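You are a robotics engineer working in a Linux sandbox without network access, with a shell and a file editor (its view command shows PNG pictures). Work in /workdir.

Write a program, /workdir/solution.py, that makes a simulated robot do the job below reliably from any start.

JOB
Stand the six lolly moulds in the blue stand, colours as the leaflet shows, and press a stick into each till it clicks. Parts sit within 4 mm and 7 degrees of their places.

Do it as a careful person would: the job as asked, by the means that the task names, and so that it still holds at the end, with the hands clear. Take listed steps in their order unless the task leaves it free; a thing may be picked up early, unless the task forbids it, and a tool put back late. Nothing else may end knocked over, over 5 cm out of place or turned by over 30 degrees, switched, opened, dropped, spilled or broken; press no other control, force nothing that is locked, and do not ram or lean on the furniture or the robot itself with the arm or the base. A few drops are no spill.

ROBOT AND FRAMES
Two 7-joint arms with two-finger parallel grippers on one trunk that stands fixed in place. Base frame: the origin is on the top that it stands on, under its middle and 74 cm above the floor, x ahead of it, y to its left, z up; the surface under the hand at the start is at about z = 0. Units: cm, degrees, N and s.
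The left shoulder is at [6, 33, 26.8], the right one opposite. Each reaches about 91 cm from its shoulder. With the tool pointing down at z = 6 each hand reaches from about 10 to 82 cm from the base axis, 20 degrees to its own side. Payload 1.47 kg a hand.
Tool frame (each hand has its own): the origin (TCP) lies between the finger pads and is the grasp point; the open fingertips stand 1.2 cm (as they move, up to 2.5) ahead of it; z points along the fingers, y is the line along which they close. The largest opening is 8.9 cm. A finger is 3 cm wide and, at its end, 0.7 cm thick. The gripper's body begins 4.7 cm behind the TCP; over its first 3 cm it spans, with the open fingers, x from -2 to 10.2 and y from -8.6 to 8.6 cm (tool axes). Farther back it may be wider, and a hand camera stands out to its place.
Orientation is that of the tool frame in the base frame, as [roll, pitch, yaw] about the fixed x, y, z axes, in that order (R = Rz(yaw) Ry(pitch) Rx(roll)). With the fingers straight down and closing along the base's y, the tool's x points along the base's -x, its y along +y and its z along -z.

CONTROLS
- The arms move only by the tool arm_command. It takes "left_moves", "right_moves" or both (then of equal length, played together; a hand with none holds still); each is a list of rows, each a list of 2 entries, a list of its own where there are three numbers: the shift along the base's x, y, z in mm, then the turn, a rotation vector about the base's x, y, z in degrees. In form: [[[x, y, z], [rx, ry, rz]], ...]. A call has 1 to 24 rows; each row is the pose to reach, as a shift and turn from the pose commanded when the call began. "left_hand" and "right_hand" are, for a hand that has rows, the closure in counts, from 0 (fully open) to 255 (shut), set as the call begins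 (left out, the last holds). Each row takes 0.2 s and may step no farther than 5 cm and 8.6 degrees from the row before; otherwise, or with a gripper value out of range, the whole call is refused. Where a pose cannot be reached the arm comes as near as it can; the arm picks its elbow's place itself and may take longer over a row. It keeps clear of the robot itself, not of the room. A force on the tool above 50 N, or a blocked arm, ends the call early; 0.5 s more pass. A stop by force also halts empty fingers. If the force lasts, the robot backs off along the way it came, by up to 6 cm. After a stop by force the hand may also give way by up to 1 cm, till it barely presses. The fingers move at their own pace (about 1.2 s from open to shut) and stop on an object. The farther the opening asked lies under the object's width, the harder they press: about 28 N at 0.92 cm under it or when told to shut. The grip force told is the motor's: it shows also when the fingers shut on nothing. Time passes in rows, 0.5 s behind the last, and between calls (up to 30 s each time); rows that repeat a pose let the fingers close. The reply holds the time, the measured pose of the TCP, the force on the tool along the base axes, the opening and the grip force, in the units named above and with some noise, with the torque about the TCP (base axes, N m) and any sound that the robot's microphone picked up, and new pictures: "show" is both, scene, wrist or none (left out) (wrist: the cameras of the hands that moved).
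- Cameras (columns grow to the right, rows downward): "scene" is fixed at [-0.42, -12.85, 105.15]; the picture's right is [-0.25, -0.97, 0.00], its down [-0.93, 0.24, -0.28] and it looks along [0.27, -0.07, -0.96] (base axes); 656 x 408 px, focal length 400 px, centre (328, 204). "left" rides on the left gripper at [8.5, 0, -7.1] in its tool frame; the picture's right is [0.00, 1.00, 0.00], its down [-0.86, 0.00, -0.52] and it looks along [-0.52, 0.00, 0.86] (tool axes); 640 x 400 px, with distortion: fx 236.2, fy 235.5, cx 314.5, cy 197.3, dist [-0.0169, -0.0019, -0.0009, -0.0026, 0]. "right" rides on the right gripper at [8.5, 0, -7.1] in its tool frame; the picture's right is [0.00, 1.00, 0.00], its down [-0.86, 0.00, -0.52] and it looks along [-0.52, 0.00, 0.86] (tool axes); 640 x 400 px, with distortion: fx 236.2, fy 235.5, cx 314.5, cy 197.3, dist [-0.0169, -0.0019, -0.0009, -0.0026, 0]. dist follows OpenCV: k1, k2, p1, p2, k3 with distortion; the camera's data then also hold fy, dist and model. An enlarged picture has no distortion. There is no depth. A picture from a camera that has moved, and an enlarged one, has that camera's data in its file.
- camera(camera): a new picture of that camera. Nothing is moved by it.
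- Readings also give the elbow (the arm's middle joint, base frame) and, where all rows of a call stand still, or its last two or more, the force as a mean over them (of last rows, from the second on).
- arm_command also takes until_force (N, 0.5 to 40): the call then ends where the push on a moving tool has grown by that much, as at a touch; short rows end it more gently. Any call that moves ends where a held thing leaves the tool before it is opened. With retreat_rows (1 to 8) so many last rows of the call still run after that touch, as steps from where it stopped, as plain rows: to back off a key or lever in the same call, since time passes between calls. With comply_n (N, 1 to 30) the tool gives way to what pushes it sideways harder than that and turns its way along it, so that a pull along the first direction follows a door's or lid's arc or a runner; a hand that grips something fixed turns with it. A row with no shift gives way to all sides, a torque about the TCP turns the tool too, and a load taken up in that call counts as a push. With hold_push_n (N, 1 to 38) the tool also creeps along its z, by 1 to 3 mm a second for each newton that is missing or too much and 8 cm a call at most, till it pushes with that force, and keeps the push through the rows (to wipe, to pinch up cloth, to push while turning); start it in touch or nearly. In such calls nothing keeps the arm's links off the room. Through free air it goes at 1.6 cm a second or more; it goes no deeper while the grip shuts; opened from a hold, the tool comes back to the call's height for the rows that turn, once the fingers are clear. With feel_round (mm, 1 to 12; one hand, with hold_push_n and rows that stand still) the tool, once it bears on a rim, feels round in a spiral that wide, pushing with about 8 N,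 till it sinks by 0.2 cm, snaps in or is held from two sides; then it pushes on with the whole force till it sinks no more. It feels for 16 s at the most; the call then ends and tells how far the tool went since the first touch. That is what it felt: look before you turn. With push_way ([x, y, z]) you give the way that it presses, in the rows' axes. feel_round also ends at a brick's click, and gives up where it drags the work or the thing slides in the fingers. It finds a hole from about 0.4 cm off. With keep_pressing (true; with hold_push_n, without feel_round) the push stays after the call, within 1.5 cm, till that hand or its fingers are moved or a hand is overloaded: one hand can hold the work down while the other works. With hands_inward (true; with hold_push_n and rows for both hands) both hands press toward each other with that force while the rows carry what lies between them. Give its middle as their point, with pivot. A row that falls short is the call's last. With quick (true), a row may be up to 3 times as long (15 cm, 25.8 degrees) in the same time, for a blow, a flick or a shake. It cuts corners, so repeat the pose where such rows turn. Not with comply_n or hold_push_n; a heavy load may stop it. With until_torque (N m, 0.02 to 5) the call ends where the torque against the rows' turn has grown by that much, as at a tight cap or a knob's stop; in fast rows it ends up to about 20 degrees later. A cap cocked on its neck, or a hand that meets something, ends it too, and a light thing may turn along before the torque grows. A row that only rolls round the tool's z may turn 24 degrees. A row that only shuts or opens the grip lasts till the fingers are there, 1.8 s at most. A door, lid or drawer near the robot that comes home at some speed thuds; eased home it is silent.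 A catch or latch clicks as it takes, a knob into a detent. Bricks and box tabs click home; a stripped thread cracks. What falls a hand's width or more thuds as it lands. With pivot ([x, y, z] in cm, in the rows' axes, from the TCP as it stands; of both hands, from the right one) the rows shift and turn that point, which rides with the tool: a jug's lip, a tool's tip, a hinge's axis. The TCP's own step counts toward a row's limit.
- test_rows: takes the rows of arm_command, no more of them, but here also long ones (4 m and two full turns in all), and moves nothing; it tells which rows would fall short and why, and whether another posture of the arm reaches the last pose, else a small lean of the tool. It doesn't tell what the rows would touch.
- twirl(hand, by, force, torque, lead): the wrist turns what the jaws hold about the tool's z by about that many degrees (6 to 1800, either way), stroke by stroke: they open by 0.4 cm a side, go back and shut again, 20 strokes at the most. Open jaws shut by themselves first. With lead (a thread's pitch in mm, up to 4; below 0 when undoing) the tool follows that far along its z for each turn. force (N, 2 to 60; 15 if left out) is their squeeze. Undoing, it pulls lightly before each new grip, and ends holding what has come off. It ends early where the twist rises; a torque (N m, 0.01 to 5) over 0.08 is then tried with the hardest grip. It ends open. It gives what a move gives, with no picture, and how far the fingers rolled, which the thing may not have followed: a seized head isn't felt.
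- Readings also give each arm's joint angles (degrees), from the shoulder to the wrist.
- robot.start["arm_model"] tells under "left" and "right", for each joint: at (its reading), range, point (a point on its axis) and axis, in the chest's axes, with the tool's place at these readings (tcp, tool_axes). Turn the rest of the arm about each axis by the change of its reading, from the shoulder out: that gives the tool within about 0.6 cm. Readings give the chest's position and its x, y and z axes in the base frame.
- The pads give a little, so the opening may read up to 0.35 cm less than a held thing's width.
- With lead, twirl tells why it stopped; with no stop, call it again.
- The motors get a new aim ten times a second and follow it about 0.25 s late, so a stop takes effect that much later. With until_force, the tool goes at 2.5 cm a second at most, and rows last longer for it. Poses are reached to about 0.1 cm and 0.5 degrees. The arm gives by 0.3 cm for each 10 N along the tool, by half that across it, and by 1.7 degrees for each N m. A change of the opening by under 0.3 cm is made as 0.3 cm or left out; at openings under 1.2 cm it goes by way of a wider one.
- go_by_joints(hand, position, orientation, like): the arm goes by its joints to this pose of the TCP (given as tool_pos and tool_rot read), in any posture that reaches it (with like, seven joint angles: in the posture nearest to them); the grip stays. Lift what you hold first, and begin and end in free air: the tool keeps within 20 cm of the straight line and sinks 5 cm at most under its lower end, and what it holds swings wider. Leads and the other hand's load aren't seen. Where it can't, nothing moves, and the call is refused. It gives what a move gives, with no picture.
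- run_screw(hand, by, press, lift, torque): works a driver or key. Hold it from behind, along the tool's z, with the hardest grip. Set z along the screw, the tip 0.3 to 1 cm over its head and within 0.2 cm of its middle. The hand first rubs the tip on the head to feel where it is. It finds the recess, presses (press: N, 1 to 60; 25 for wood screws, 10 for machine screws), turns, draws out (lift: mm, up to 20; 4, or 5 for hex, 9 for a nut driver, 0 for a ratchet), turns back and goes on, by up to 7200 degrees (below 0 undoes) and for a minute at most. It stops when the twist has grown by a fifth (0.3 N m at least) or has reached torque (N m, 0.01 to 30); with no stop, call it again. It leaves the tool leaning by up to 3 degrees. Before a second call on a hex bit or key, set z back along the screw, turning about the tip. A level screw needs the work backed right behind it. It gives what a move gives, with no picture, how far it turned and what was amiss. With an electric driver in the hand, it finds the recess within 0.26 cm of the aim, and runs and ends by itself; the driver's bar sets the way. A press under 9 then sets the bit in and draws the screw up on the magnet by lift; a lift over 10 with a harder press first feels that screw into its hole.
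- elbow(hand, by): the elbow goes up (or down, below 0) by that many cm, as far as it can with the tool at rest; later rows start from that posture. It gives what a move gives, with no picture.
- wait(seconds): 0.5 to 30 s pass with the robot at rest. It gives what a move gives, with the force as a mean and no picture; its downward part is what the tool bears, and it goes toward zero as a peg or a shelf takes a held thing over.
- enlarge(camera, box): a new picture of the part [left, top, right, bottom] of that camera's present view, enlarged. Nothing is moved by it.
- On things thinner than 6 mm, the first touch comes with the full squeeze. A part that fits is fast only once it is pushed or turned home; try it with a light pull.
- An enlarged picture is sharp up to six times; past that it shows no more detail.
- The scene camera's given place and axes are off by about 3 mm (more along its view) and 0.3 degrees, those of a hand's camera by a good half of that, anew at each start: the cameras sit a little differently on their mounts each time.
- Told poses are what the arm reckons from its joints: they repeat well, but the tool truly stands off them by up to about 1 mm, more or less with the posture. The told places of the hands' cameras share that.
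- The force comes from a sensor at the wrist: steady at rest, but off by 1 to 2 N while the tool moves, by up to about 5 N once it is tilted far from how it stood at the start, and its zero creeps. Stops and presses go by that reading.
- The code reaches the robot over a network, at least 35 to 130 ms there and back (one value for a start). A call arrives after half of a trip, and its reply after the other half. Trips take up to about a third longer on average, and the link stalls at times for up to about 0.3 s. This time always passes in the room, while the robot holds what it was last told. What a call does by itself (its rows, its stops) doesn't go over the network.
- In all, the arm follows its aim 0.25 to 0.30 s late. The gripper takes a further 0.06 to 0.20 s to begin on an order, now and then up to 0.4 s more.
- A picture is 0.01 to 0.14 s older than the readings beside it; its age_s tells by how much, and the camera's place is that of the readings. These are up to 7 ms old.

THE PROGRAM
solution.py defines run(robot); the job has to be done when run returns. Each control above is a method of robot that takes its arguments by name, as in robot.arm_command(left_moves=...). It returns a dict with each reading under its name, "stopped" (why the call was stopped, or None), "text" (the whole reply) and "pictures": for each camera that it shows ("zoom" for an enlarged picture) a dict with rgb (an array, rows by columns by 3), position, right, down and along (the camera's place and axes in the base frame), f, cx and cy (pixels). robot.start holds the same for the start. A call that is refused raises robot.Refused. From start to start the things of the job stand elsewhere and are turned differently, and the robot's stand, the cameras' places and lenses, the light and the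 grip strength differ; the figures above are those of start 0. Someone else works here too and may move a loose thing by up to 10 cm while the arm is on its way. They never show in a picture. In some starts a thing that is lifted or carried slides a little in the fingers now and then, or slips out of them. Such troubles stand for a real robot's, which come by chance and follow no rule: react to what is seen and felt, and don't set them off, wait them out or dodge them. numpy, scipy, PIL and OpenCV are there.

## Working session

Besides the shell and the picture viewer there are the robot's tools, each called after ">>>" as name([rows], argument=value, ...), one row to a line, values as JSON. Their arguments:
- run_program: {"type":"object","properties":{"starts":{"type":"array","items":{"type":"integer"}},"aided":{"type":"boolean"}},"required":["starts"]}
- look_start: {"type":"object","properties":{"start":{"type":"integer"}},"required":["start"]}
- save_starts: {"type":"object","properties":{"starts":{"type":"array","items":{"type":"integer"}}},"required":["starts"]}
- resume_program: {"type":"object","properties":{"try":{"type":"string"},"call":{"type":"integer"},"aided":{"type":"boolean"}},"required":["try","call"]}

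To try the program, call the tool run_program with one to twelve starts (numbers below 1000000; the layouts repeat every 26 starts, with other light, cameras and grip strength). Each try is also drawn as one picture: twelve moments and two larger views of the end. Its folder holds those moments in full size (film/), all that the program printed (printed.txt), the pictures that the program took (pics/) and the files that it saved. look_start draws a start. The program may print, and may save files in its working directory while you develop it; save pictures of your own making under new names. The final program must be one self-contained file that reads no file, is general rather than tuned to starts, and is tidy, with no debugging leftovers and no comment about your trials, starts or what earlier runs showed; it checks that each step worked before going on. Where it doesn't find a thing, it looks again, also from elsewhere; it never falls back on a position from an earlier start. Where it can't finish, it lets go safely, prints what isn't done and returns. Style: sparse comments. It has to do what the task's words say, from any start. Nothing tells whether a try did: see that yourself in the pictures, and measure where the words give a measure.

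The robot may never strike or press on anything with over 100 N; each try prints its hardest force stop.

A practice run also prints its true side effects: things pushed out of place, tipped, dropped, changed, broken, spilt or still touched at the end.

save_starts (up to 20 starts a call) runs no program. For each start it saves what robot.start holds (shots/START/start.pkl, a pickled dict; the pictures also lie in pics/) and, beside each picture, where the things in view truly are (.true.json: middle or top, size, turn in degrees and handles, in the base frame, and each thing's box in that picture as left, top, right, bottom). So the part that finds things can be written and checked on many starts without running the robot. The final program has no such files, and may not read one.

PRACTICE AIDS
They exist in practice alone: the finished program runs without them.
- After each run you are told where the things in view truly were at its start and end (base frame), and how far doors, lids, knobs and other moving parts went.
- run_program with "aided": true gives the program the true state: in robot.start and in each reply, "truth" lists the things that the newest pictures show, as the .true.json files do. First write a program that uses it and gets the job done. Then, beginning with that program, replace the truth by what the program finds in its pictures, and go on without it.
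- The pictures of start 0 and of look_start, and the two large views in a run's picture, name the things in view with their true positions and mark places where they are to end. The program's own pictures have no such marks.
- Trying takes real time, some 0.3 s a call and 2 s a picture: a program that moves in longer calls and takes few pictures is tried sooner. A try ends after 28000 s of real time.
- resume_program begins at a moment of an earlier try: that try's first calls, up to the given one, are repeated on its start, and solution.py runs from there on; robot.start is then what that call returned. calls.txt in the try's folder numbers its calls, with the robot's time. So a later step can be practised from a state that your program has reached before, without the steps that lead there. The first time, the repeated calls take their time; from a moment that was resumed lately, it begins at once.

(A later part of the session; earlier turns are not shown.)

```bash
            if (grasp in self.finishes[arm] or isinstance(part, Mould)
                    or self.next_grasps(arm, grasp.settled, grasp.width, 1)):
                yield arm, part, grasp

    def room(self, part, grasp, cloud):
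        tool = part.pose @ grasp.pose
        lowest = np.vstack([corners(box) for w in (grasp.width, grasp.opening) for box in hand_boxes(w)[:2]])
        lowest = apply(tool, np.vstack([lowest, lowest * (1, -1, 1)]))
        above = lowest[:, 2].min() - self.scene.floor(lowest)
        return min(clearance(tool, hand_boxes(grasp.opening), cloud, 1.0), 3 * above - 0.1)

    def seize(self, parts):
        """Closes a hand on one of the parts and returns that arm."""
        tried = []
        for arm, part, grasp in itertools.islice(self.pick_options(parts), 150):
            tool = part.pose @ grasp.pose
            if any(a is arm and gap(m, tool) < 2 and angle_between(m, tool) < 12 for a, m in tried):
                continue
            self.park(self.other(arm))
            routes = (self.route(arm, tool @ shift(z=-back), grasp.opening, tool) for back in (8, 13))
            if path := next(filter(None, routes), None):
                break
            tried.append((arm, tool))
        else:
            raise Setback(f"there is no way to take a {parts[0].name}")
        arm.follow(path, width=grasp.opening)
        if not self.scene.follow_part(part, arm.look(part.cloud, 6)):
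            self.misses.append(tool)
            raise Setback(f"the {part.name} no longer lies as it did")
        cloud, finishes = self.obstacles(part), self.finishes[arm]
        alike = [(g.cost + angle_between(g.pose, grasp.pose) / 30, g) for g in part.grasps()
                 if g.site == grasp.site and (g in finishes) == (grasp in finishes)
                 and g.pose[:3, 2] @ grasp.pose[:3, 2] > 0.95 and g.pose[:3, 0] @ grasp.pose[:3, 0] > 0.9]
        grasp = next(cheapest(alike, lambda g: crowding(self.room(part, g, cloud)) + finishes.get(g, 0)), None)
        if grasp is None:
            self.misses.append(tool)
            raise Setback(f"there is no room for the fingers at the {part.name}")
        self.close_on(arm, part, grasp, gap(arm.aim, part.pose @ grasp.pose))
        self.scene.loose[type(part)].remove(part)
        return arm

    def close_on(self, arm, part, grasp, back):
        tool = part.pose @ grasp.pose
        ready = tool @ shift(z=-back)
        arm.follow(straight(arm.aim, ready, 1.0) + [ready], width=grasp.opening)
        if arm.line(tool, 0.5, until_force=6):
            if gap(arm.tool, tool) > 0.4:
                self.misses.append(tool)
                arm.line(ready)
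                raise Setback(f"the fingers met something on their way to the {part.name}")
            arm.line(arm.aim @ shift(z=-0.15))
        arm.grip(grasp.width - part.pinch)
        arm.part, arm.grasp, arm.in_hand = part, grasp, inv(arm.tool) @ tool @ inv(grasp.settled)
        if not arm.holds() or arm.width > grasp.width + 0.4:
            self.misses.append(tool)
            self.release(arm)
            raise Setback(f"the fingers missed the {part.name}")

    def lift(self, arm):
        low = arm.load()[0].cloud[:, 2].min()
        free, up = (shift(z=z) @ arm.aim for z in (1.5, max(12 - low, 7)))
        arm.follow(straight(arm.aim, free, 0.5) + straight(free, up, 1.5))

    def release(self, arm):
        arm.grip(max(arm.grasp.opening, arm.width + 1.2))
        arm.part = None
        free = arm.aim @ shift(z=-3)
        arm.play(straight(arm.aim, free, 1.0) + straight(free, arm.aim @ BACK_OFF))

    # ---- from hand to hand

    def next_grasps(self, giver, held, width, count):
        """The best (cost, grasp) for the other hand: those that finish the step, else those that lead there."""
        own, others = ({g: g.cost + cost for g, cost in self.finishes[arm].items()} for arm in (giver, self.other(giver)))
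        found = list(itertools.islice(takes(held, width, others), count))
        if len(found) < count:
            finishes = own or others
            between = {g: g.cost + 4 for g in Stick.grasps() if g.site in ("flange", "blade") and g.pose is g.settled}
            then = sorted(finishes, key=finishes.get)[:4]
            found += itertools.islice(takes(held, width, between, then), count - len(found))
        return found

    def meetings(self, giver, grasp):
        """Poses of the held part, with their costs, in which both hands reach it, leaning towards each other."""
        hands = {giver: inv(giver.in_hand), self.other(giver): grasp.pose}
        left, right = (hands[arm] for arm in self.arms)
        own = inv(frame(right[:3, 2] - left[:3, 2], right[:3, 2] + left[:3, 2], (left[:3, 3] + right[:3, 3]) / 2))
        places, costs = [], []
        for x, y, z, yaw, lean in itertools.product((25, 32, 39), (-14, -7, 0, 7, 14), (13, 21),
                                                    (0, 22, -22, 44, -44), (0, 22, -22)):
            places.append(flat(x, y, yaw, z) @ turn("y", lean) @ turn("z", 90) @ DOWN @ own)
            costs.append(abs(x - 32) / 30 + abs(y) / 30 + (z - 13) / 12 + abs(yaw) / 80 + abs(lean) / 80
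                         + max(22 - norm((x, y) - self.scene.stand.pose[:2, 3]), 0) / 10)
        for arm, hand in hands.items():
            costs += np.maximum(*(arm.strains(np.array(places) @ m) for m in (hand, hand @ BACK_OFF)))
        return zip(costs, places)

    def hand_over(self, giver):
        """Passes the stick to the other hand. Returns the arm that then holds it."""
        taker, part, cloud = self.other(giver), giver.part, self.obstacles()
        self.park(taker)

        def surcharge(plan):
            grasp, place = plan
            rooms = (clearance(place @ inv(giver.in_hand), giver.bulk(6.0), cloud),
                     clearance(place @ grasp.pose, hand_boxes(grasp.opening), cloud))
            return 0 if min(rooms) > 3 else np.inf

        plans = [(cost + more, (grasp, place)) for more, grasp in self.next_grasps(giver, inv(giver.in_hand), giver.width, 16)
                 for cost, place in self.meetings(giver, grasp)]
        for grasp, place in itertools.islice(cheapest(plans, surcharge), 0, 60, 4):
            goal = place @ inv(giver.in_hand)
            if self.travel(giver, [goal], onward=goal @ BACK_OFF):
                tool = giver.load()[0].pose @ grasp.pose
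                if self.travel(taker, [tool @ BACK_OFF], grasp.opening, tool):
                    break
        else:
            raise Setback("there is no way to hand the stick over")
        hand = Hand(giver.tool, giver.width)
        self.fit_held(giver, taker.look(part.cloud, 2.5), [hand])
        now = part.pose @ grasp.pose
        if gap(now, tool) > 2.5 or clearance(now, hand_boxes(grasp.opening), hand.cloud) < 0.2:
            return giver
        self.close_on(taker, part, grasp, gap(taker.aim, now))
        self.release(giver)
        self.park(giver)
        return taker

    # ---- putting in place

    def placings(self, arm, kind, k, grasps):
        """The (cost, grasp, tool's pose) with which the arm can put a part so held into seat k, best first."""
        seat = self.scene.seat(kind, k)
        cloud = np.vstack([t.cloud for t in self.scene.things() if norm((t.pose - seat)[:2, 3]) > 2])
        cloud = cloud[norm(cloud[:, :2] - seat[:2, 3], axis=1) < 25]
        ways = [(g, seat @ m @ g.settled) for g in grasps if g.site == "top" for m in (np.eye(4), HALF_TURN)]
        tools = np.reshape([tool for _, tool in ways], (-1, 4, 4))
        found = [(strain + crowding(clearance(tool, hand_boxes(grasp.opening), cloud, 1.0) - 0.3), grasp, tool)
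                 for (grasp, tool), strain in zip(ways, np.maximum(arm.strains(tools), arm.strains(HOVER @ tools)))
                 if strain < np.inf]
        return sorted((way for way in found if way[0] < 10), key=lambda way: way[0])

    def ways_in(self, arm, k):
        return self.placings(arm, type(arm.part), k, [replace(arm.grasp, settled=inv(arm.in_hand))])

    def aim_at(self, arm, k):
        """Hovers over seat k and returns the tool's pose that puts the held part there."""
        scene, part = self.scene, arm.part
        kind = type(part)
        for _ in range(4):
            seat = scene.seat(kind, k)
            ways = sorted(self.ways_in(arm, k), key=lambda way: way[0] + angle_between(way[2], arm.aim) / 400)
            if not any(self.travel(arm, [HOVER @ tool], onward=tool) for _, _, tool in ways):
                raise Setback(f"there is no way to put the {part.name} in")
            view = arm.look(np.vstack([scene.stand.cloud, arm.load()[0].cloud, seat[:3, 3]]), 1)
            self.fit_held(arm, view)
            if not scene.follow_stand([view], [part]):
                arm.line(shift(z=10) @ arm.aim)
                if not scene.follow_stand([arm.look()], arm.load()):
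                    raise Setback("the stand is not where it was")
            elif gap(seat, scene.seat(kind, k)) < 1.5 and angle_between(nearer_flip(seat, part.pose), part.pose) < 8:
                seat = scene.seat(kind, k)
                if kind is Stick:
                    if not (mould := scene.seen_in_seat(Mould, k, view, [part])):
                        raise Setback("the mould is not to be seen in its socket")
                    seat = mould.pose @ Stick.seat
                return nearer_flip(seat, part.pose) @ inv(arm.in_hand)
        raise Setback(f"the {part.name} does not stay in line with its place")

    def insert(self, arm, k):
        kind = type(arm.part)
        for _ in range(3):
            goal = self.aim_at(arm, k)
            above = shift(z=arm.aim[2, 3] - goal[2, 3]) @ goal
            arm.clicked = False
            arm.follow(straight(arm.aim, above, 1.0) + straight(above, shift(z=kind.depth + 2.5) @ goal, 1.5))
            if not arm.line(shift(z=0.8) @ goal, 0.42, until_force=5):
                arm.line(shift(z=-0.5) @ goal, 0.08, until_force=4, loaded=True)
            if not arm.clicked and (abs(arm.tool[2, 3] - goal[2, 3]) > kind.short or not arm.holds()):
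                self.fit_held(arm, arm.look(arm.load()[0].cloud, 2.5))
            height = (arm.load()[0].pose - self.scene.seat(kind, k))[2, 3]
            if arm.clicked or abs(height) <= kind.short:
                return
            arm.line(above, 1.5)
        raise Setback(f"the {kind.name} does not go in")

    def press(self, arm):
        for force in (12, 25, 39, 39):
            if not arm.clicked:
                arm.line(shift(z=-2.0) @ arm.aim, 0.1, until_force=force, loaded=True)

    def confirm(self, arm, kind, k):
        """Lets go of the part and looks whether it sits in seat k."""
        scene, clicked = self.scene, arm.clicked
        self.release(arm)
        self.leads[kind].append(scene.seat(kind, k)[:3, 3])
        view = arm.look(np.vstack([scene.stand.cloud, kind(scene.seat(kind, k)).cloud]), 1)
        scene.follow_stand([view], [kind(scene.seat(kind, k))])
        if not scene.seen_in_seat(kind, k, view):
            raise Setback(f"the {kind.name} is not to be seen in its place")
        if kind is Stick and not clicked:
            print("A stick went home under the full push, but no click was heard.")
        self.leads[kind].pop()
        scene.done[kind].add(k)

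    def put_down(self, arm):
        """Sets what the hand holds on a bare patch of the table, within reach of both arms."""
        part, cloud = arm.part, self.obstacles()
        self.park(self.other(arm))
        tool = pose(inv(arm.in_hand)[:3, :3]) if isinstance(part, Mould) else DOWN
        height = max(-apply(tool @ arm.in_hand, np.vstack(part.hulls))[:, 2].min(), fingertip(arm.width))
        low = np.vstack([cloud[cloud[:, 2] < 20][::5], *(t.pose[:3, 3] for t in self.scene.trays.values())])[:, :2]
        goals, costs = [], []
        for x, y in itertools.product(range(14, 50, 3), range(-21, 22, 3)):
            cost = max(10 - norm(low - (x, y), axis=1).min(), 0) + max(a.radius(shift(x, y)) for a in self.arms) / 15
            goals += [flat(x, y, yaw, height) @ tool for yaw in range(0, 360, 90)]
            costs += [cost] * 4
        for index in np.argsort(costs + arm.strains(goals))[:40]:
            if self.travel(arm, [HOVER @ goals[index]], onward=goals[index]):
                break
        if not arm.line(shift(z=height + 2 - arm.aim[2, 3]) @ arm.aim, 0.6, until_force=5):
            arm.line(shift(z=-3) @ arm.aim, 0.15, until_force=3, loaded=True)
        self.leads[type(part)].append(arm.load()[0].middle)
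        self.stale.add(type(part))
        self.release(arm)

    # ---- the whole

    def do_step(self, kind, k):
        """Fills seat k, or else puts a part down where it is easier to take for that."""
        scene = self.scene
        if kind in self.stale:
            self.search(kind)
        fitting = [p for p in scene.loose[kind] if kind is Stick or scene.flavour(p) == self.flavours[k]]
        there = [p for p in scene.loose[kind] if norm((p.pose - scene.seat(kind, k))[:2, 3]) < 3]
        parts = there or [p for p in fitting if kind is Mould or not any(scene.sits(p, j, 3) for j in range(6))]
        if not parts:
            raise Setback(f"no {kind.name} for this place is to be seen")
        if kind is Mould and parts[0] in fitting and scene.sits(parts[0], k):
            scene.loose[kind].remove(parts[0])
            scene.done[kind].add(k)
            return
        self.finishes = {arm: {grasp: cost for cost, grasp, _ in self.placings(arm, kind, k, kind.grasps())[::-1]}
                         for arm in self.arms}
        arm = self.seize(parts)
        arm.clicked = False
        if not (kind is Stick and scene.sits(arm.part, k, 3)):
            self.lift(arm)
            for _ in range(6):
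                if kind is Stick and not self.ways_in(arm, k):
                    arm = self.hand_over(arm)
            if arm.part not in fitting or not self.ways_in(arm, k):
                self.put_down(arm)
                return
            self.insert(arm, k)
        if kind is Stick:
            self.press(arm)
        self.confirm(arm, kind, k)

    def let_go(self):
        for arm in self.arms:
            if arm.part:
                arm.grip(None)
                if arm.grips():
                    self.put_down(arm)
                else:
                    self.leads[type(arm.part)].append(arm.load()[0].middle)
                    arm.part = None

    def attempt(self, action, *details):
        """Tells whether the action went through."""
        try:
            action(*details)
        except self.troubles as trouble:
            print(f"Setback: {trouble}.")
            return False
        return True

    def work(self):
        if any(self.attempt(self.survey) for _ in range(2)):
            tries = Counter()
            while (todo := self.todo()) and tries[todo[0]] < 8 and sum(tries.values()) < 36:
                tries[todo[0]] += 1
                if not self.attempt(self.do_step, *todo[0]):
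                    self.stale.add(todo[0][0])
                    any(self.attempt(self.let_go) for _ in range(3))
        for arm in self.arms:
            self.attempt(self.park, arm)


def run(robot):
    job = Job(robot)
    job.work()
    for kind, k in job.todo():
        print(f"Not done: the {kind.name} in the {('back', 'front')[k // 3]} row, {('left', 'middle', 'right')[k % 3]}.")
E
python - <<'E'
s=open('dev/p1_core.py').read()
s=s.replace("import itertools\nfrom functools import cache\nfrom typing import NamedTuple\n","import itertools\nimport re\nfrom collections import Counter\nfrom contextlib import suppress\nfrom dataclasses import dataclass, replace\nfrom functools import cache\n")
open('dev/p1_core.py','w').write(s)

s=open('dev/p3_things.py').read()
s=s.replace("class Grasp(NamedTuple):","@dataclass(eq=False)\nclass Grasp:")
s=s.replace('''    return [g._replace(pose=g.pose @ m, settled=g.settled @ m) for g in grasps for m in (np.eye(4), HALF_TURN)]''','''    return [replace(g, pose=g.pose @ m, settled=g.settled @ m) for g in grasps for m in (np.eye(4), HALF_TURN)]''')
s=s.replace('''    seat, pinch = np.eye(4), 0.5
''','''    seat, depth, short, pinch = np.eye(4), 6.0, 0.3, 0.5
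    sides = [(-70, 22), (0, 0), (70, 22)]
''')
s=s.replace('''    seat, pinch = shift(z=7.95), OPEN
''','''    seat, depth, short, pinch = shift(z=7.95), 6.0, 0.6, OPEN
    sides = [(-120, 26), (0, 0), (0, 26), (120, 26)]
''')
s=s.replace('''        tops = [(shift(z=3.2 + high) @ DOWN, high) for high in (0, 0.8)]
        found = [Grasp(m, m, "top", 1.2, 2.8, high) for m, high in tops]
        own = Stick(np.eye(4)).cloud
''','''        found, own = [], Stick(np.eye(4)).cloud
        for (yaw, width), lean, high in itertools.product(((0, 1.2), (90, 2.2)), (0, 12, -12, 22, -22), (0, 0.8)):
            m = turn("z", yaw) @ shift(z=1.9 + abs(lean) / 45 + high) @ turn("y", lean) @ shift(z=1.3) @ DOWN
            found.append(Grasp(m, m, "top", width, width + 1.6, yaw / 150 + abs(lean) / 20 + high))
''')
s=s.replace("(0, 15, -15), (0, 0.7, -0.7)","(0, 12, -12, 22, -22), (0, 0.7, -0.7)")
open('dev/p3_things.py','w').write(s)

s=open('dev/p6_job.py').read()
s=s.replace('''g.site in ("flange", "blade") and g.pose is g.settled}''','''g.site in ("flange", "blade") and g.square}''')
open('dev/p6_job.py','w').write(s)
s=open('dev/p3_things.py').read()
s=s.replace('''    cost: float

''','''    cost: float
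    square: bool = True

''',1).replace("site, width, width + play, total))","site, width, width + play, total, not askew))")
open('dev/p3_things.py','w').write(s)

s=open('dev/p4_scene.py').read()
a=s.index("    def roomy("); b=s.index("    def find_fixtures(")
s=s[:a]+'''    def missing(self, kind):
        return 6 - len(self.done[kind]) - len(self.loose[kind])

    def sits(self, part, k, leeway=1):
        seat = nearer_flip(self.seat(type(part), k), part.pose)
        return gap(part.pose, seat) < 0.42 * leeway and angle_between(part.pose, seat) < 7 * leeway

    def headroom(self, links):
        """How much further each posture's joints could come to the leaflet or the wall behind it."""
        if not self.leaflet:
            return np.full(len(links), np.inf)
        x, y, z = np.moveaxis(apply(inv(self.leaflet.pose), links), -1, 0)
        card = np.maximum(np.maximum(np.abs(x) - 21.7, z - 27), -apply(inv(self.leaflet.pose @ Leaflet.face), links)[..., 2] * -1)
        return np.minimum(Wall.depth - y, card).min(1) - 7.5

'''.replace("-apply(inv(self.leaflet.pose @ Leaflet.face), links)[..., 2] * -1","before").replace("        card = np","        before = apply(inv(self.leaflet.pose @ Leaflet.face), links)[..., 2]\n        card = np")+s[b:]
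a=s.index("    def follow_tray("); b=s.index("    def spots(")
s=s[:a]+'''    def follow_tray(self, kind, views, middle):
        last = self.trays.get(kind)
        if sum(view.sees(middle[None])[0] for view in views) >= min(len(views), 2):
            if tray := locate(Tray if kind is Mould else StickTray, views, around(middle, 13), self.things(last), last):
                self.trays[kind] = tray

    def follow_fixtures(self, kind, views, spots):
        if all(view.sees(self.stand.pose[None, :3, 3])[0] for view in views):
            self.follow_stand(views)
        for owner, tray in list(self.trays.items()):
            self.follow_tray(owner, views, tray.pose[:3, 3])
        if kind not in self.trays and len(spots) > 2:
            self.follow_tray(kind, views, np.median(spots, axis=0))

    def seen_in_seat(self, kind, k, view, cover=()):
        """The part that the view shows in seat k, or None."""
        part = kind(self.seat(kind, k))
        things = [t for t in self.things() if gap(t.pose, part.pose) > 0.5] + list(cover)
        agreement = refine(part, [view], things, (0.15, 0.15, 0.1, 1, 1, 3), (0.3, 0.2, 0.1, 0.07))
        return part if agreement > 0.2 and self.sits(part, k) else None

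'''+s[b:]
s=s.replace('''        wanted = 6 - len(self.done[kind]) - len(self.loose[kind])
        found = explain(self.evidence(kind, views), list(filter(inside, guesses)), wanted, things)''','''        found = explain(self.evidence(kind, views), list(filter(inside, guesses)), self.missing(kind), things)''')
s=s.replace('''    def flavour(self, shade):
        return int(np.abs(self.hues - shade).argmin())
''','''    def learn_flavours(self):
        """Sorts the moulds into three pairs by colour, and tells whether these are plainly apart."""
        if self.missing(Mould):
            return False
        shades = np.sort([mould.shade for mould in self.loose[Mould]])
        self.hues = shades.reshape(3, 2).mean(1)
        return np.diff(shades)[1::2].min() > 1.3 * np.diff(shades)[::2].max()

    def flavour(self, mould):
        return int(np.abs(self.hues - mould.shade).argmin())
''')
s=s.replace('''        for tray in self.trays.values():
            if tray.posts and gap(tray.pose, part.pose) < 18:
                self.follow_tray(Stick, [view], None)
''','''        if Stick in self.trays and gap(self.trays[Stick].pose, part.pose) < 18:
            self.follow_tray(Stick, [view], self.trays[Stick].pose[:3, 3])
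''')
open('dev/p4_scene.py','w').write(s)

s=open('dev/debug.py').read()
s=s.replace("if name == 'elbow': h = k['hand']; _M.append('#%d elbow %s %s j%s %s' % (s.n, h, r[h + '_tool_pos'], [round(a) for a in r[h + '_joint angles']], r['text'][:100].replace('\\n', ' ')))","if name == 'go_by_joints': h = k['hand']; _M.append('#%d elbow %s %s j%s like %s from %s clock %s %s' % (s.n, h, r[h + '_tool_pos'], [round(a) for a in r[h + '_joint angles']], np.round(k['like']), np.round(k['position'], 2), r['clock'], r['stopped']))")
s=s.replace("('Try', 'Giv', 'Not', 'CRASH')","('Setb', 'A stick', 'Not', 'CRASH')")
s=s.replace("print('#%d ======== done' % _S.n, kind.name, k,","print('#%d ======== done' % _S.n, kind.name, k, k in j.scene.done[kind],")
s=s.replace("_init = Job.__init__","_wrap(Scene, 'seen_in_seat', lambda r, s, kind, k, *a: print('#%d seat' % _S.n, kind.name, k, r and (inv(s.seat(kind, k)) @ r.pose)[:3, 3], r and _true(r), _q()))\n_init = Job.__init__")
open('dev/debug.py','w').write(s)
E
sed -i 's/Trying|Giving/Setback|A stick|seat .* None/' logv.sh; ./build.sh
```

```text
1708 solution.py
```

```bash
cd /workdir && ls && wc -l dev/p*.py dev/debug.py && cat dev/p1_core.py dev/p2_see.py
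```

```text
build.sh
dev
logv.sh
mont.py
pics
runs
shots
solution.py
start0
summ.py
viz
  192 dev/p1_core.py
  242 dev/p2_see.py
  270 dev/p3_things.py
  166 dev/p4_scene.py
  235 dev/p5_arm.py
  535 dev/p6_job.py
   68 dev/debug.py
 1708 total
"""Stands six lolly moulds in the stand as the leaflet shows and clicks a stick into each.

Lengths are in cm and angles in degrees. Poses are 4x4 matrices in the base frame.
"""
import copy
import heapq
import itertools
import re
from collections import Counter
from contextlib import suppress
from dataclasses import dataclass, replace
from functools import cache

import cv2
import numpy as np
from numpy.linalg import inv, norm
from scipy import ndimage
from scipy.spatial.transform import Rotation


class Setback(Exception):
    """A step did not work and may be tried again."""


# ---------------------------------------------------------------- geometry

def pose(axes=np.eye(3), at=(0, 0, 0)):
    m = np.eye(4)
    m[:3, :3], m[:3, 3] = axes, at
    return m


def shift(x=0.0, y=0.0, z=0.0):
    return pose(at=(x, y, z))


def turn(axis, angle):
    c, s = np.cos(np.radians(angle)), np.sin(np.radians(angle))
    i, j = {"x": (1, 2), "y": (2, 0), "z": (0, 1)}[axis]
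    m = np.eye(4)
    m[i, i], m[i, j], m[j, i], m[j, j] = c, -s, s, c
    return m


def twist(step):
    return pose(Rotation.from_rotvec(step[3:]).as_matrix(), step[:3])


def apply(m, points):
    return np.asarray(points, float) @ m[:3, :3].T + m[:3, 3]


def unit(v):
    return np.asarray(v, float) / norm(v)


def frame(x, z, at=(0, 0, 0)):
    z = unit(z)
    y = unit(np.cross(z, x))
    return pose(np.column_stack([np.cross(y, z), y, z]), at)


def wrap(angle, period=360):
    return (angle + period / 2) % period - period / 2


def heading(v):
    return np.degrees(np.arctan2(v[1], v[0]))


def ray(angle):
    return turn("z", angle)[:3, 0]


def tilt(m):
    return np.degrees(np.arccos(np.clip(m[2, 2], -1, 1)))


def gap(a, b):
    return norm(a[:3, 3] - b[:3, 3])


def angle_between(a, b):
    return np.degrees(np.arccos(np.clip((np.trace(a[:3, :3].T @ b[:3, :3]) - 1) / 2, -1, 1)))


def blend(a, b, t):
    way = Rotation.from_matrix(b[:3, :3] @ a[:3, :3].T).as_rotvec()
    return pose(Rotation.from_rotvec(way * t).as_matrix() @ a[:3, :3], a[:3, 3] + (b[:3, 3] - a[:3, 3]) * t)


def straight(start, goal, step=3.5):
    count = int(np.ceil(max(gap(start, goal) / step, angle_between(start, goal) / 7.5) - 0.02))
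    return [blend(start, goal, k / count) for k in range(1, count + 1)]


def flat(x, y, yaw, z=0.0):
    return shift(x, y, z) @ turn("z", yaw)


DOWN = turn("x", 180)
HALF_TURN = turn("z", 180)


def nearer_flip(m, other):
    """The pose of a thing that looks the same after a half turn, whichever way is nearer the other."""
    return min(m, m @ HALF_TURN, key=lambda option: angle_between(option, other))


def outline(length, width, radius, z, per_corner=4):
    """A rectangle with rounded corners at height z."""
    points = []
    for k, (sx, sy) in enumerate(((1, 1), (-1, 1), (-1, -1), (1, -1))):
        for a in np.radians(90 * k + np.linspace(0, 90, per_corner)):
            points.append((sx * (length / 2 - radius) + radius * np.cos(a),
                           sy * (width / 2 - radius) + radius * np.sin(a), z))
    return np.array(points)


def loft(*sections):
    return np.vstack([outline(*s) for s in sections])


def corners(box):
    return np.array(list(itertools.product(*np.reshape(box, (3, 2)))), float)


def lattice(box, pitch):
    axes = [np.linspace(a, b, int(np.ceil((b - a) / pitch)) + 1) for a, b in np.reshape(box, (3, 2))]
    return np.stack(np.meshgrid(*axes, indexing="ij"), -1).reshape(-1, 3)


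def along_loop(loop, pitch):
    """Evenly spaced points on a closed polygon, with their directions."""
    edges = np.roll(loop, -1, 0) - loop
    lengths = np.maximum(norm(edges, axis=1), 1e-9)
    ends = np.cumsum(lengths)
    count = max(int(ends[-1] / pitch), 4)
    s = (np.arange(count) + 0.5) * ends[-1] / count
    k = np.searchsorted(ends, s)
    ways = edges[k] / lengths[k, None]
    return loop[k] + ways * (s - ends[k] + lengths[k])[:, None], ways


def cheapest(options, surcharge, priced=False):
    """Yields the options of a (cost, option) list by total cost, working out only the surcharges needed."""
    heap = [(cost, n, False, option) for n, (cost, option) in enumerate(options) if cost < np.inf]
    heapq.heapify(heap)
    while heap:
        cost, n, complete, option = heapq.heappop(heap)
        if complete:
            yield (cost, option) if priced else option
        elif (more := surcharge(option)) < np.inf:
            heapq.heappush(heap, (cost + more, n, True, option))


# ---------------------------------------------------------------- the hand

OPEN = 8.9


def fingertip(width):
    """How far the fingertips stand ahead of the TCP at this opening."""
    return np.sqrt(5.47 ** 2 - (width / 2 - 0.9) ** 2) - 2.97


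def hand_boxes(width):
    """The hand's half at y > 0, as boxes (x0, x1, y0, y1, z0, z1) in the tool frame."""
    w, t = width / 2, fingertip(width)
    elbow = 6.0 + 0.6 * w
    return np.array([
        (-1.6, 1.6, w, w + 0.72, t - 4.3, t),
        (-0.85, 0.85, w, w + 1.38, t - 4.3, t - 0.8),
        (-1.4, 1.4, w, w + 1.8, t - 5.2, t - 4.1),
        (-1.0, 1.0, w + 1.0, w + 3.2, t - 6.5, t - 4.9),
        (-1.4, 1.4, min(w, 1.8), max(w + 1.8, 3.2), -5.0, t - 4.6),
        (-1.2, 1.2, w + 2.0, elbow, -9.0, t - 5.8),
        (-2.6, 2.6, 0, 5.2, -7.0, -4.6),
        (-3.9, 3.9, 0, 5.2, -26.0, -6.0),
        (-6.2, -3.0, 0, 2.2, -14.0, -7.4),
        (3.0, 10.4, 0, 2.2, -12.0, -5.6)])


def clearance(tool, boxes, cloud, limit=4.0):
    """How far a hand that comes along its own z stays from these points."""
    x, y, z = np.float32(apply(inv(tool), cloud).T)
    y = np.abs(y)
    x0, x1, y0, y1, z0, z1 = np.float32(boxes.T[..., None])
    near = (x > x0.min() - limit) & (x < x1.max() + limit) & (y < y1.max() + limit) & (z < z1.max() + limit) & (z > -30)
    x, y, z = x[near], y[near], z[near]
    apart = np.maximum(np.maximum(x0 - x, x - x1), np.maximum(np.maximum(y0 - y, y - y1), z - z1))
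    return float(apart.min(initial=limit))


# ---------------------------------------------------------------- seeing

def ramp(value, low, high):
    return np.clip((value - low) / (high - low), 0, 1)


def sample(image, uv):
    line = np.float32(uv).reshape(-1, 2)
    sheet = np.resize(line, (len(line) // 256 + 1, 256, 2))
    values = cv2.remap(image, sheet, None, cv2.INTER_LINEAR, borderMode=cv2.BORDER_REPLICATE)
    return values.reshape(-1, *image.shape[2:])[:len(line)].reshape(*uv.shape[:-1], *image.shape[2:])


class View:
    """A picture from a hand's camera, with maps of its colours."""

    def __init__(self, picture, tool, width):
        self.tool = tool
        self.rgb = np.float32(picture["rgb"])
        self.size = np.array(self.rgb.shape[1::-1])
        self.focal = picture["f"]
        self.centre = np.array([picture["cx"], picture["cy"]]) - 0.5
        self.eye = np.array(picture["position"], float)
        self.axes = np.column_stack([picture[k] for k in ("right", "down", "along")])
        self.fingers = Hand(tool, width, parts=7)
        log = np.log(cv2.GaussianBlur(self.rgb, (0, 0), 0.7) + 8)
        self.chroma = log[..., :2] - log[..., 1:]
        red, yellow = self.chroma[..., 0], self.chroma[..., 1]
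        self.maps = {
            "green": ramp(np.minimum(-red, yellow), 0.06, 0.22),
            "blue": ramp(np.minimum(-red, -yellow), 0.04, 0.16),
            "cool": ramp(-red, 0.1, 0.25),
            "vivid": norm(self.chroma, axis=2) * np.where(red > 0, 3, 0).astype(np.float32),
            "dark": ramp(log[..., 0], 4.7, 4.0),
            "fruit": ramp(np.maximum(red - 0.36, np.minimum(red, yellow / 2 - 0.28)), 0, 0.12),
            "pale": ramp(np.abs(red) + np.abs(yellow), 0.6, 0.1) * ramp(log[..., 1], 3.8, 4.4)}

    def moved(self, m):
        view = copy.copy(self)
        view.eye, view.axes = apply(m, self.eye), m[:3, :3] @ self.axes
        return view

    def corrected(self, mount_error):
        return self.moved(pose(at=self.tool[:3, :3] @ mount_error))

    def project(self, points):
        local = (points - self.eye) @ self.axes
        return self.focal * local[..., :2] / np.maximum(local[..., 2:], 1e-3) + self.centre

    def scale(self, points):
        """Pixels per cm at these points."""
        return self.focal / np.maximum((points - self.eye) @ self.axes[:, 2], 1.0)

    def at(self, image, points):
        return sample(image, self.project(points))

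    def sees(self, points, things=(), slack=0.4):
        uv = self.project(points)
        seen = ((uv > 1) & (uv < self.size - 2)).all(-1) & ((points - self.eye) @ self.axes[:, 2] > 1)
        seen[seen] = ~self.fingers.hides(self.eye, points[seen], 0.0)
        for thing in things:
            seen[seen] = ~thing.hides(self.eye, points[seen], slack)
        return seen

    def paint(self, things):
        canvas = np.zeros(self.size[::-1], np.uint8)
        for points in (solid for thing in things for solid in thing.solids()):
            if ((points - self.eye) @ self.axes[:, 2]).min() > 0.5:
                cv2.fillConvexPoly(canvas, cv2.convexHull(np.int32(8 * self.project(points) + 4)), 1, shift=3)
        return canvas


def match(views, colour, templates, area, pitch, yaws, things=(), count=1, apart=3.0, enough=2):
    """Slides weighted point templates over the area. Returns the best (score, template's index, pose)."""
    reach = int(max(norm(p[:, :2], axis=1).max() for p, _ in templates) / pitch) + 2
    xs, ys = (np.arange(a - reach * pitch, b + reach * pitch, pitch) for a, b in np.reshape(area, (2, 2)))
    nx, ny = len(xs) - 2 * reach, len(ys) - 2 * reach
    layers = {}
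    for level in {round(z / pitch) for p, _ in templates for z in p[:, 2]}:
        points = np.stack(np.meshgrid(xs, ys, level * pitch, indexing="ij"), -1).reshape(-1, 3)
        seen = np.array([v.sees(points, things) for v in views])
        value = np.array([v.at(v.maps[colour], points) for v in views])
        mean = (value * seen).sum(0) / np.maximum(seen.sum(0), enough)
        layers[level] = np.float32(mean ** 2).reshape(len(xs), len(ys))
    found = []
    for index, (points, weights) in enumerate(templates):
        for yaw in yaws:
            score = np.zeros((nx, ny), np.float32)
            cells = np.rint(apply(turn("z", yaw), points) / pitch).astype(int) + (reach, reach, 0)
            for (i, j, level), weight in zip(cells, np.float32(weights)):
                score += weight * layers[level][i:i + nx, j:j + ny]
            for _ in range(count):
                i, j = np.unravel_index(score.argmax(), score.shape)
                found.append((float(score[i, j]), index, flat(xs[i + reach], ys[j + reach], yaw)))
                r = int(apart / pitch)
                score[max(i - r, 0):i + r + 1, max(j - r, 0):j + r + 1] = -9
    return sorted(found, key=lambda f: -f[0])


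def distinct(things, count, apart, angle=180):
    """The first things of the list that differ from each other in place or in turn."""
    kept = []
    for thing in things:
        if not any(gap(thing.pose, k.pose) < apart and angle_between(nearer_flip(thing.pose, k.pose), k.pose) < angle
                   for k in kept):
            kept.append(thing)
            if len(kept) == count:
                break
    return kept


def contrast(inside, outside):
    """A template that scores 1 where the colour fills the inside and is missing outside."""
    weights = np.r_[np.full(len(inside), 1 / len(inside)), np.full(len(outside), -1 / max(len(outside), 1))]
    return np.vstack([inside, np.reshape(outside, (-1, 3))]), weights


def edge_profiles(thing, view, things, steps):
    """Points on a thing's edges, their normals, and how clear an edge the picture shows along these."""
    points, ways = map(np.concatenate, zip(*thing.edges(view)))
    seen = view.sees(points, [t for t in things if t is not thing or thing.loops])
    points, ways = points[seen], ways[seen]
    normals = np.cross(ways, points - view.eye)
    normals /= np.maximum(norm(normals, axis=1, keepdims=True), 1e-9)
    pixel = np.maximum(1 / view.scale(points)[:, None], steps[1] - steps[0])

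    def across(image, half):
        return [view.at(image, points[:, None] + normals[:, None] * (steps + d)[..., None]) for d in (-half, half)]

    inner, outer = across(view.rgb, 0.8 * pixel)
    strength = norm(inner - outer, axis=-1) / (norm(inner + outer, axis=-1) / 2 + 60)
    if thing.outlined:
        inner, outer = across(view.maps[thing.outlined], 2 * pixel)
        strength *= np.clip(inner - outer, 0, 1)
    middle = strength[:, 1:-1]
    peaks = np.pad(middle * (middle >= strength[:, :-2]) * (middle >= strength[:, 2:]), ((0, 0), (1, 1)))
    return points, normals, peaks / (peaks + 0.1)


def refine(thing, views, things, spread, reaches=(0.5, 0.3, 0.2, 0.15), axes=np.eye(3)):
    """Pulls a thing's edges onto those in the pictures. Returns how well they then agree, from 0 to 1.

    The spread tells how far the pose may be off along and about the axes.
    """
    both = np.kron(np.eye(2), axes)
    prior = both @ np.diag(np.r_[spread[:3], np.radians(spread[3:])] ** -2.0) @ both.T
    dice = np.random.default_rng(0).normal(size=(500, 6)) * np.linspace(0, 1.3, 500)[:, None] ** 0.5
    moved, agreement = np.zeros(6), 0.0
    for reach in reaches:
        steps = np.linspace(-2, 2, 41) * reach
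        points, normals, clear = map(np.concatenate, zip(*(edge_profiles(thing, v, things, steps) for v in views)))
        if len(points) < 12:
            return 0.0
        centre, each = thing.pose[:3, 3], np.arange(len(points))
        rows = np.hstack([normals, np.cross(points - centre, normals)])
        tries = dice @ inv(np.linalg.cholesky(rows.T @ rows * 4 / len(points) / reach ** 2 + prior))
        blurred = ndimage.gaussian_filter1d(clear, 2.0, axis=1, mode="constant") * 5
        cells = np.clip(np.rint(tries @ rows.T * 10 / reach).astype(int) + 20, 0, 40)
        step = tries[np.argmax(blurred[each, cells].sum(1) - ((tries + moved) @ prior * (tries + moved)).sum(1))]
        for gate in reach * np.array([0.6, 0.5, 0.4, 0.4]):
            near = clear * np.exp(-0.5 * ((steps - (rows @ step)[:, None]) / gate) ** 2)
            offsets, weights = steps[near.argmax(1)], near.max(1) / 0.15 ** 2
            step = np.linalg.solve(rows.T * weights @ rows + prior, rows.T * weights @ offsets - prior @ moved)
        thing.pose = pose(at=centre) @ twist(step) @ pose(at=-centre) @ thing.pose
        moved += step
        agreement = near.max(1).mean()
    return agreement


class Evidence:
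    """What speaks for and against a thing of one colour, at each pixel of some views."""

    def __init__(self, views, kind, cover):
        self.views, self.values = views, []
        for view in views:
            value = (1 + kind.opacity) * view.maps[kind.colour] - kind.opacity
            hidden = view.paint([view.fingers, *cover]) > 0
            self.values.append(np.where(hidden, np.maximum(value, 0), value))

    def without(self, things):
        rest = copy.copy(self)
        rest.values = [np.where(cv2.dilate(view.paint(things), None) > 0, 0, value)
                       for view, value in zip(self.views, self.values)]
        return rest

    def support(self, thing):
        """The mean area in a view, in square cm, that the thing accounts for."""
        areas = []
        for view, value in zip(self.views, self.values):
            mask = view.paint([thing])
            if mask.any():
                areas.append(cv2.mean(value, mask)[0] * cv2.countNonZero(mask) / view.scale(thing.middle) ** 2)
        return sum(areas) / max(len(areas), min(len(self.views), 2))

    def left_over(self, region):
        """The largest area of the colour that any view shows in this region, thin fringes aside."""
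        areas = []
        for view, value in zip(self.views, self.values):
            scale = view.scale(region.middle)
            fringe = np.ones((int(0.4 * scale) + 1,) * 2, np.uint8)
            mask = cv2.morphologyEx(view.paint([region]) * (value > 0.5), cv2.MORPH_OPEN, fringe)
            areas.append(cv2.countNonZero(mask) / scale ** 2)
        return max(areas)


def explain(evidence, guesses, count, things):
    """Picks and refines up to so many guesses, till they account for the colour in the views."""
    def best_beside(others, rival=None):
        rest = evidence.without(others)
        ranked = sorted((g for g in guesses if all(gap(g.pose, o.pose) > g.elbow_room for o in others)),
                        key=lambda g: -rest.support(g))
        tried = [copy.copy(g) for g in ranked[:5] + ([rival] if rival else [])]
        for guess in tried:
            guess.agreement = refine(guess, evidence.views, things + others, guess.spread, (0.6, 0.4, 0.25, 0.15))
            guess.support = rest.support(guess)
        best = max(tried, key=lambda g: g.support * (0.3 + g.agreement), default=None)
        return [best] if best and best.support > best.least_support else []

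    chosen = []
    while len(chosen) < count and (more := best_beside(chosen)):
        chosen += more
    for thing in list(chosen):
        chosen.remove(thing)
        chosen += best_beside(chosen, thing)
    return chosen


def hue(views, points):
    """The angle of the colour at these points: it grows from red through orange to yellow."""
    return heading(sum(view.at(view.chroma, points)[view.sees(points)].sum(0) for view in views))


def mount_error(views):
    """How far a hand's camera sits from its told place, by how its open fingers appear."""
    fingers = OpenFingers(np.eye(4))
    views = [view.moved(inv(view.tool)) for view in views]
    for view in views:
        view.fingers = Thing(np.eye(4))
    agreement = refine(fingers, views, [], (0.3, 0.3, 0.3, 0.01, 0.01, 0.01), (0.3, 0.2, 0.1, 0.07))
    return -fingers.pose[:3, 3] if agreement > 0.25 else np.zeros(3)
```

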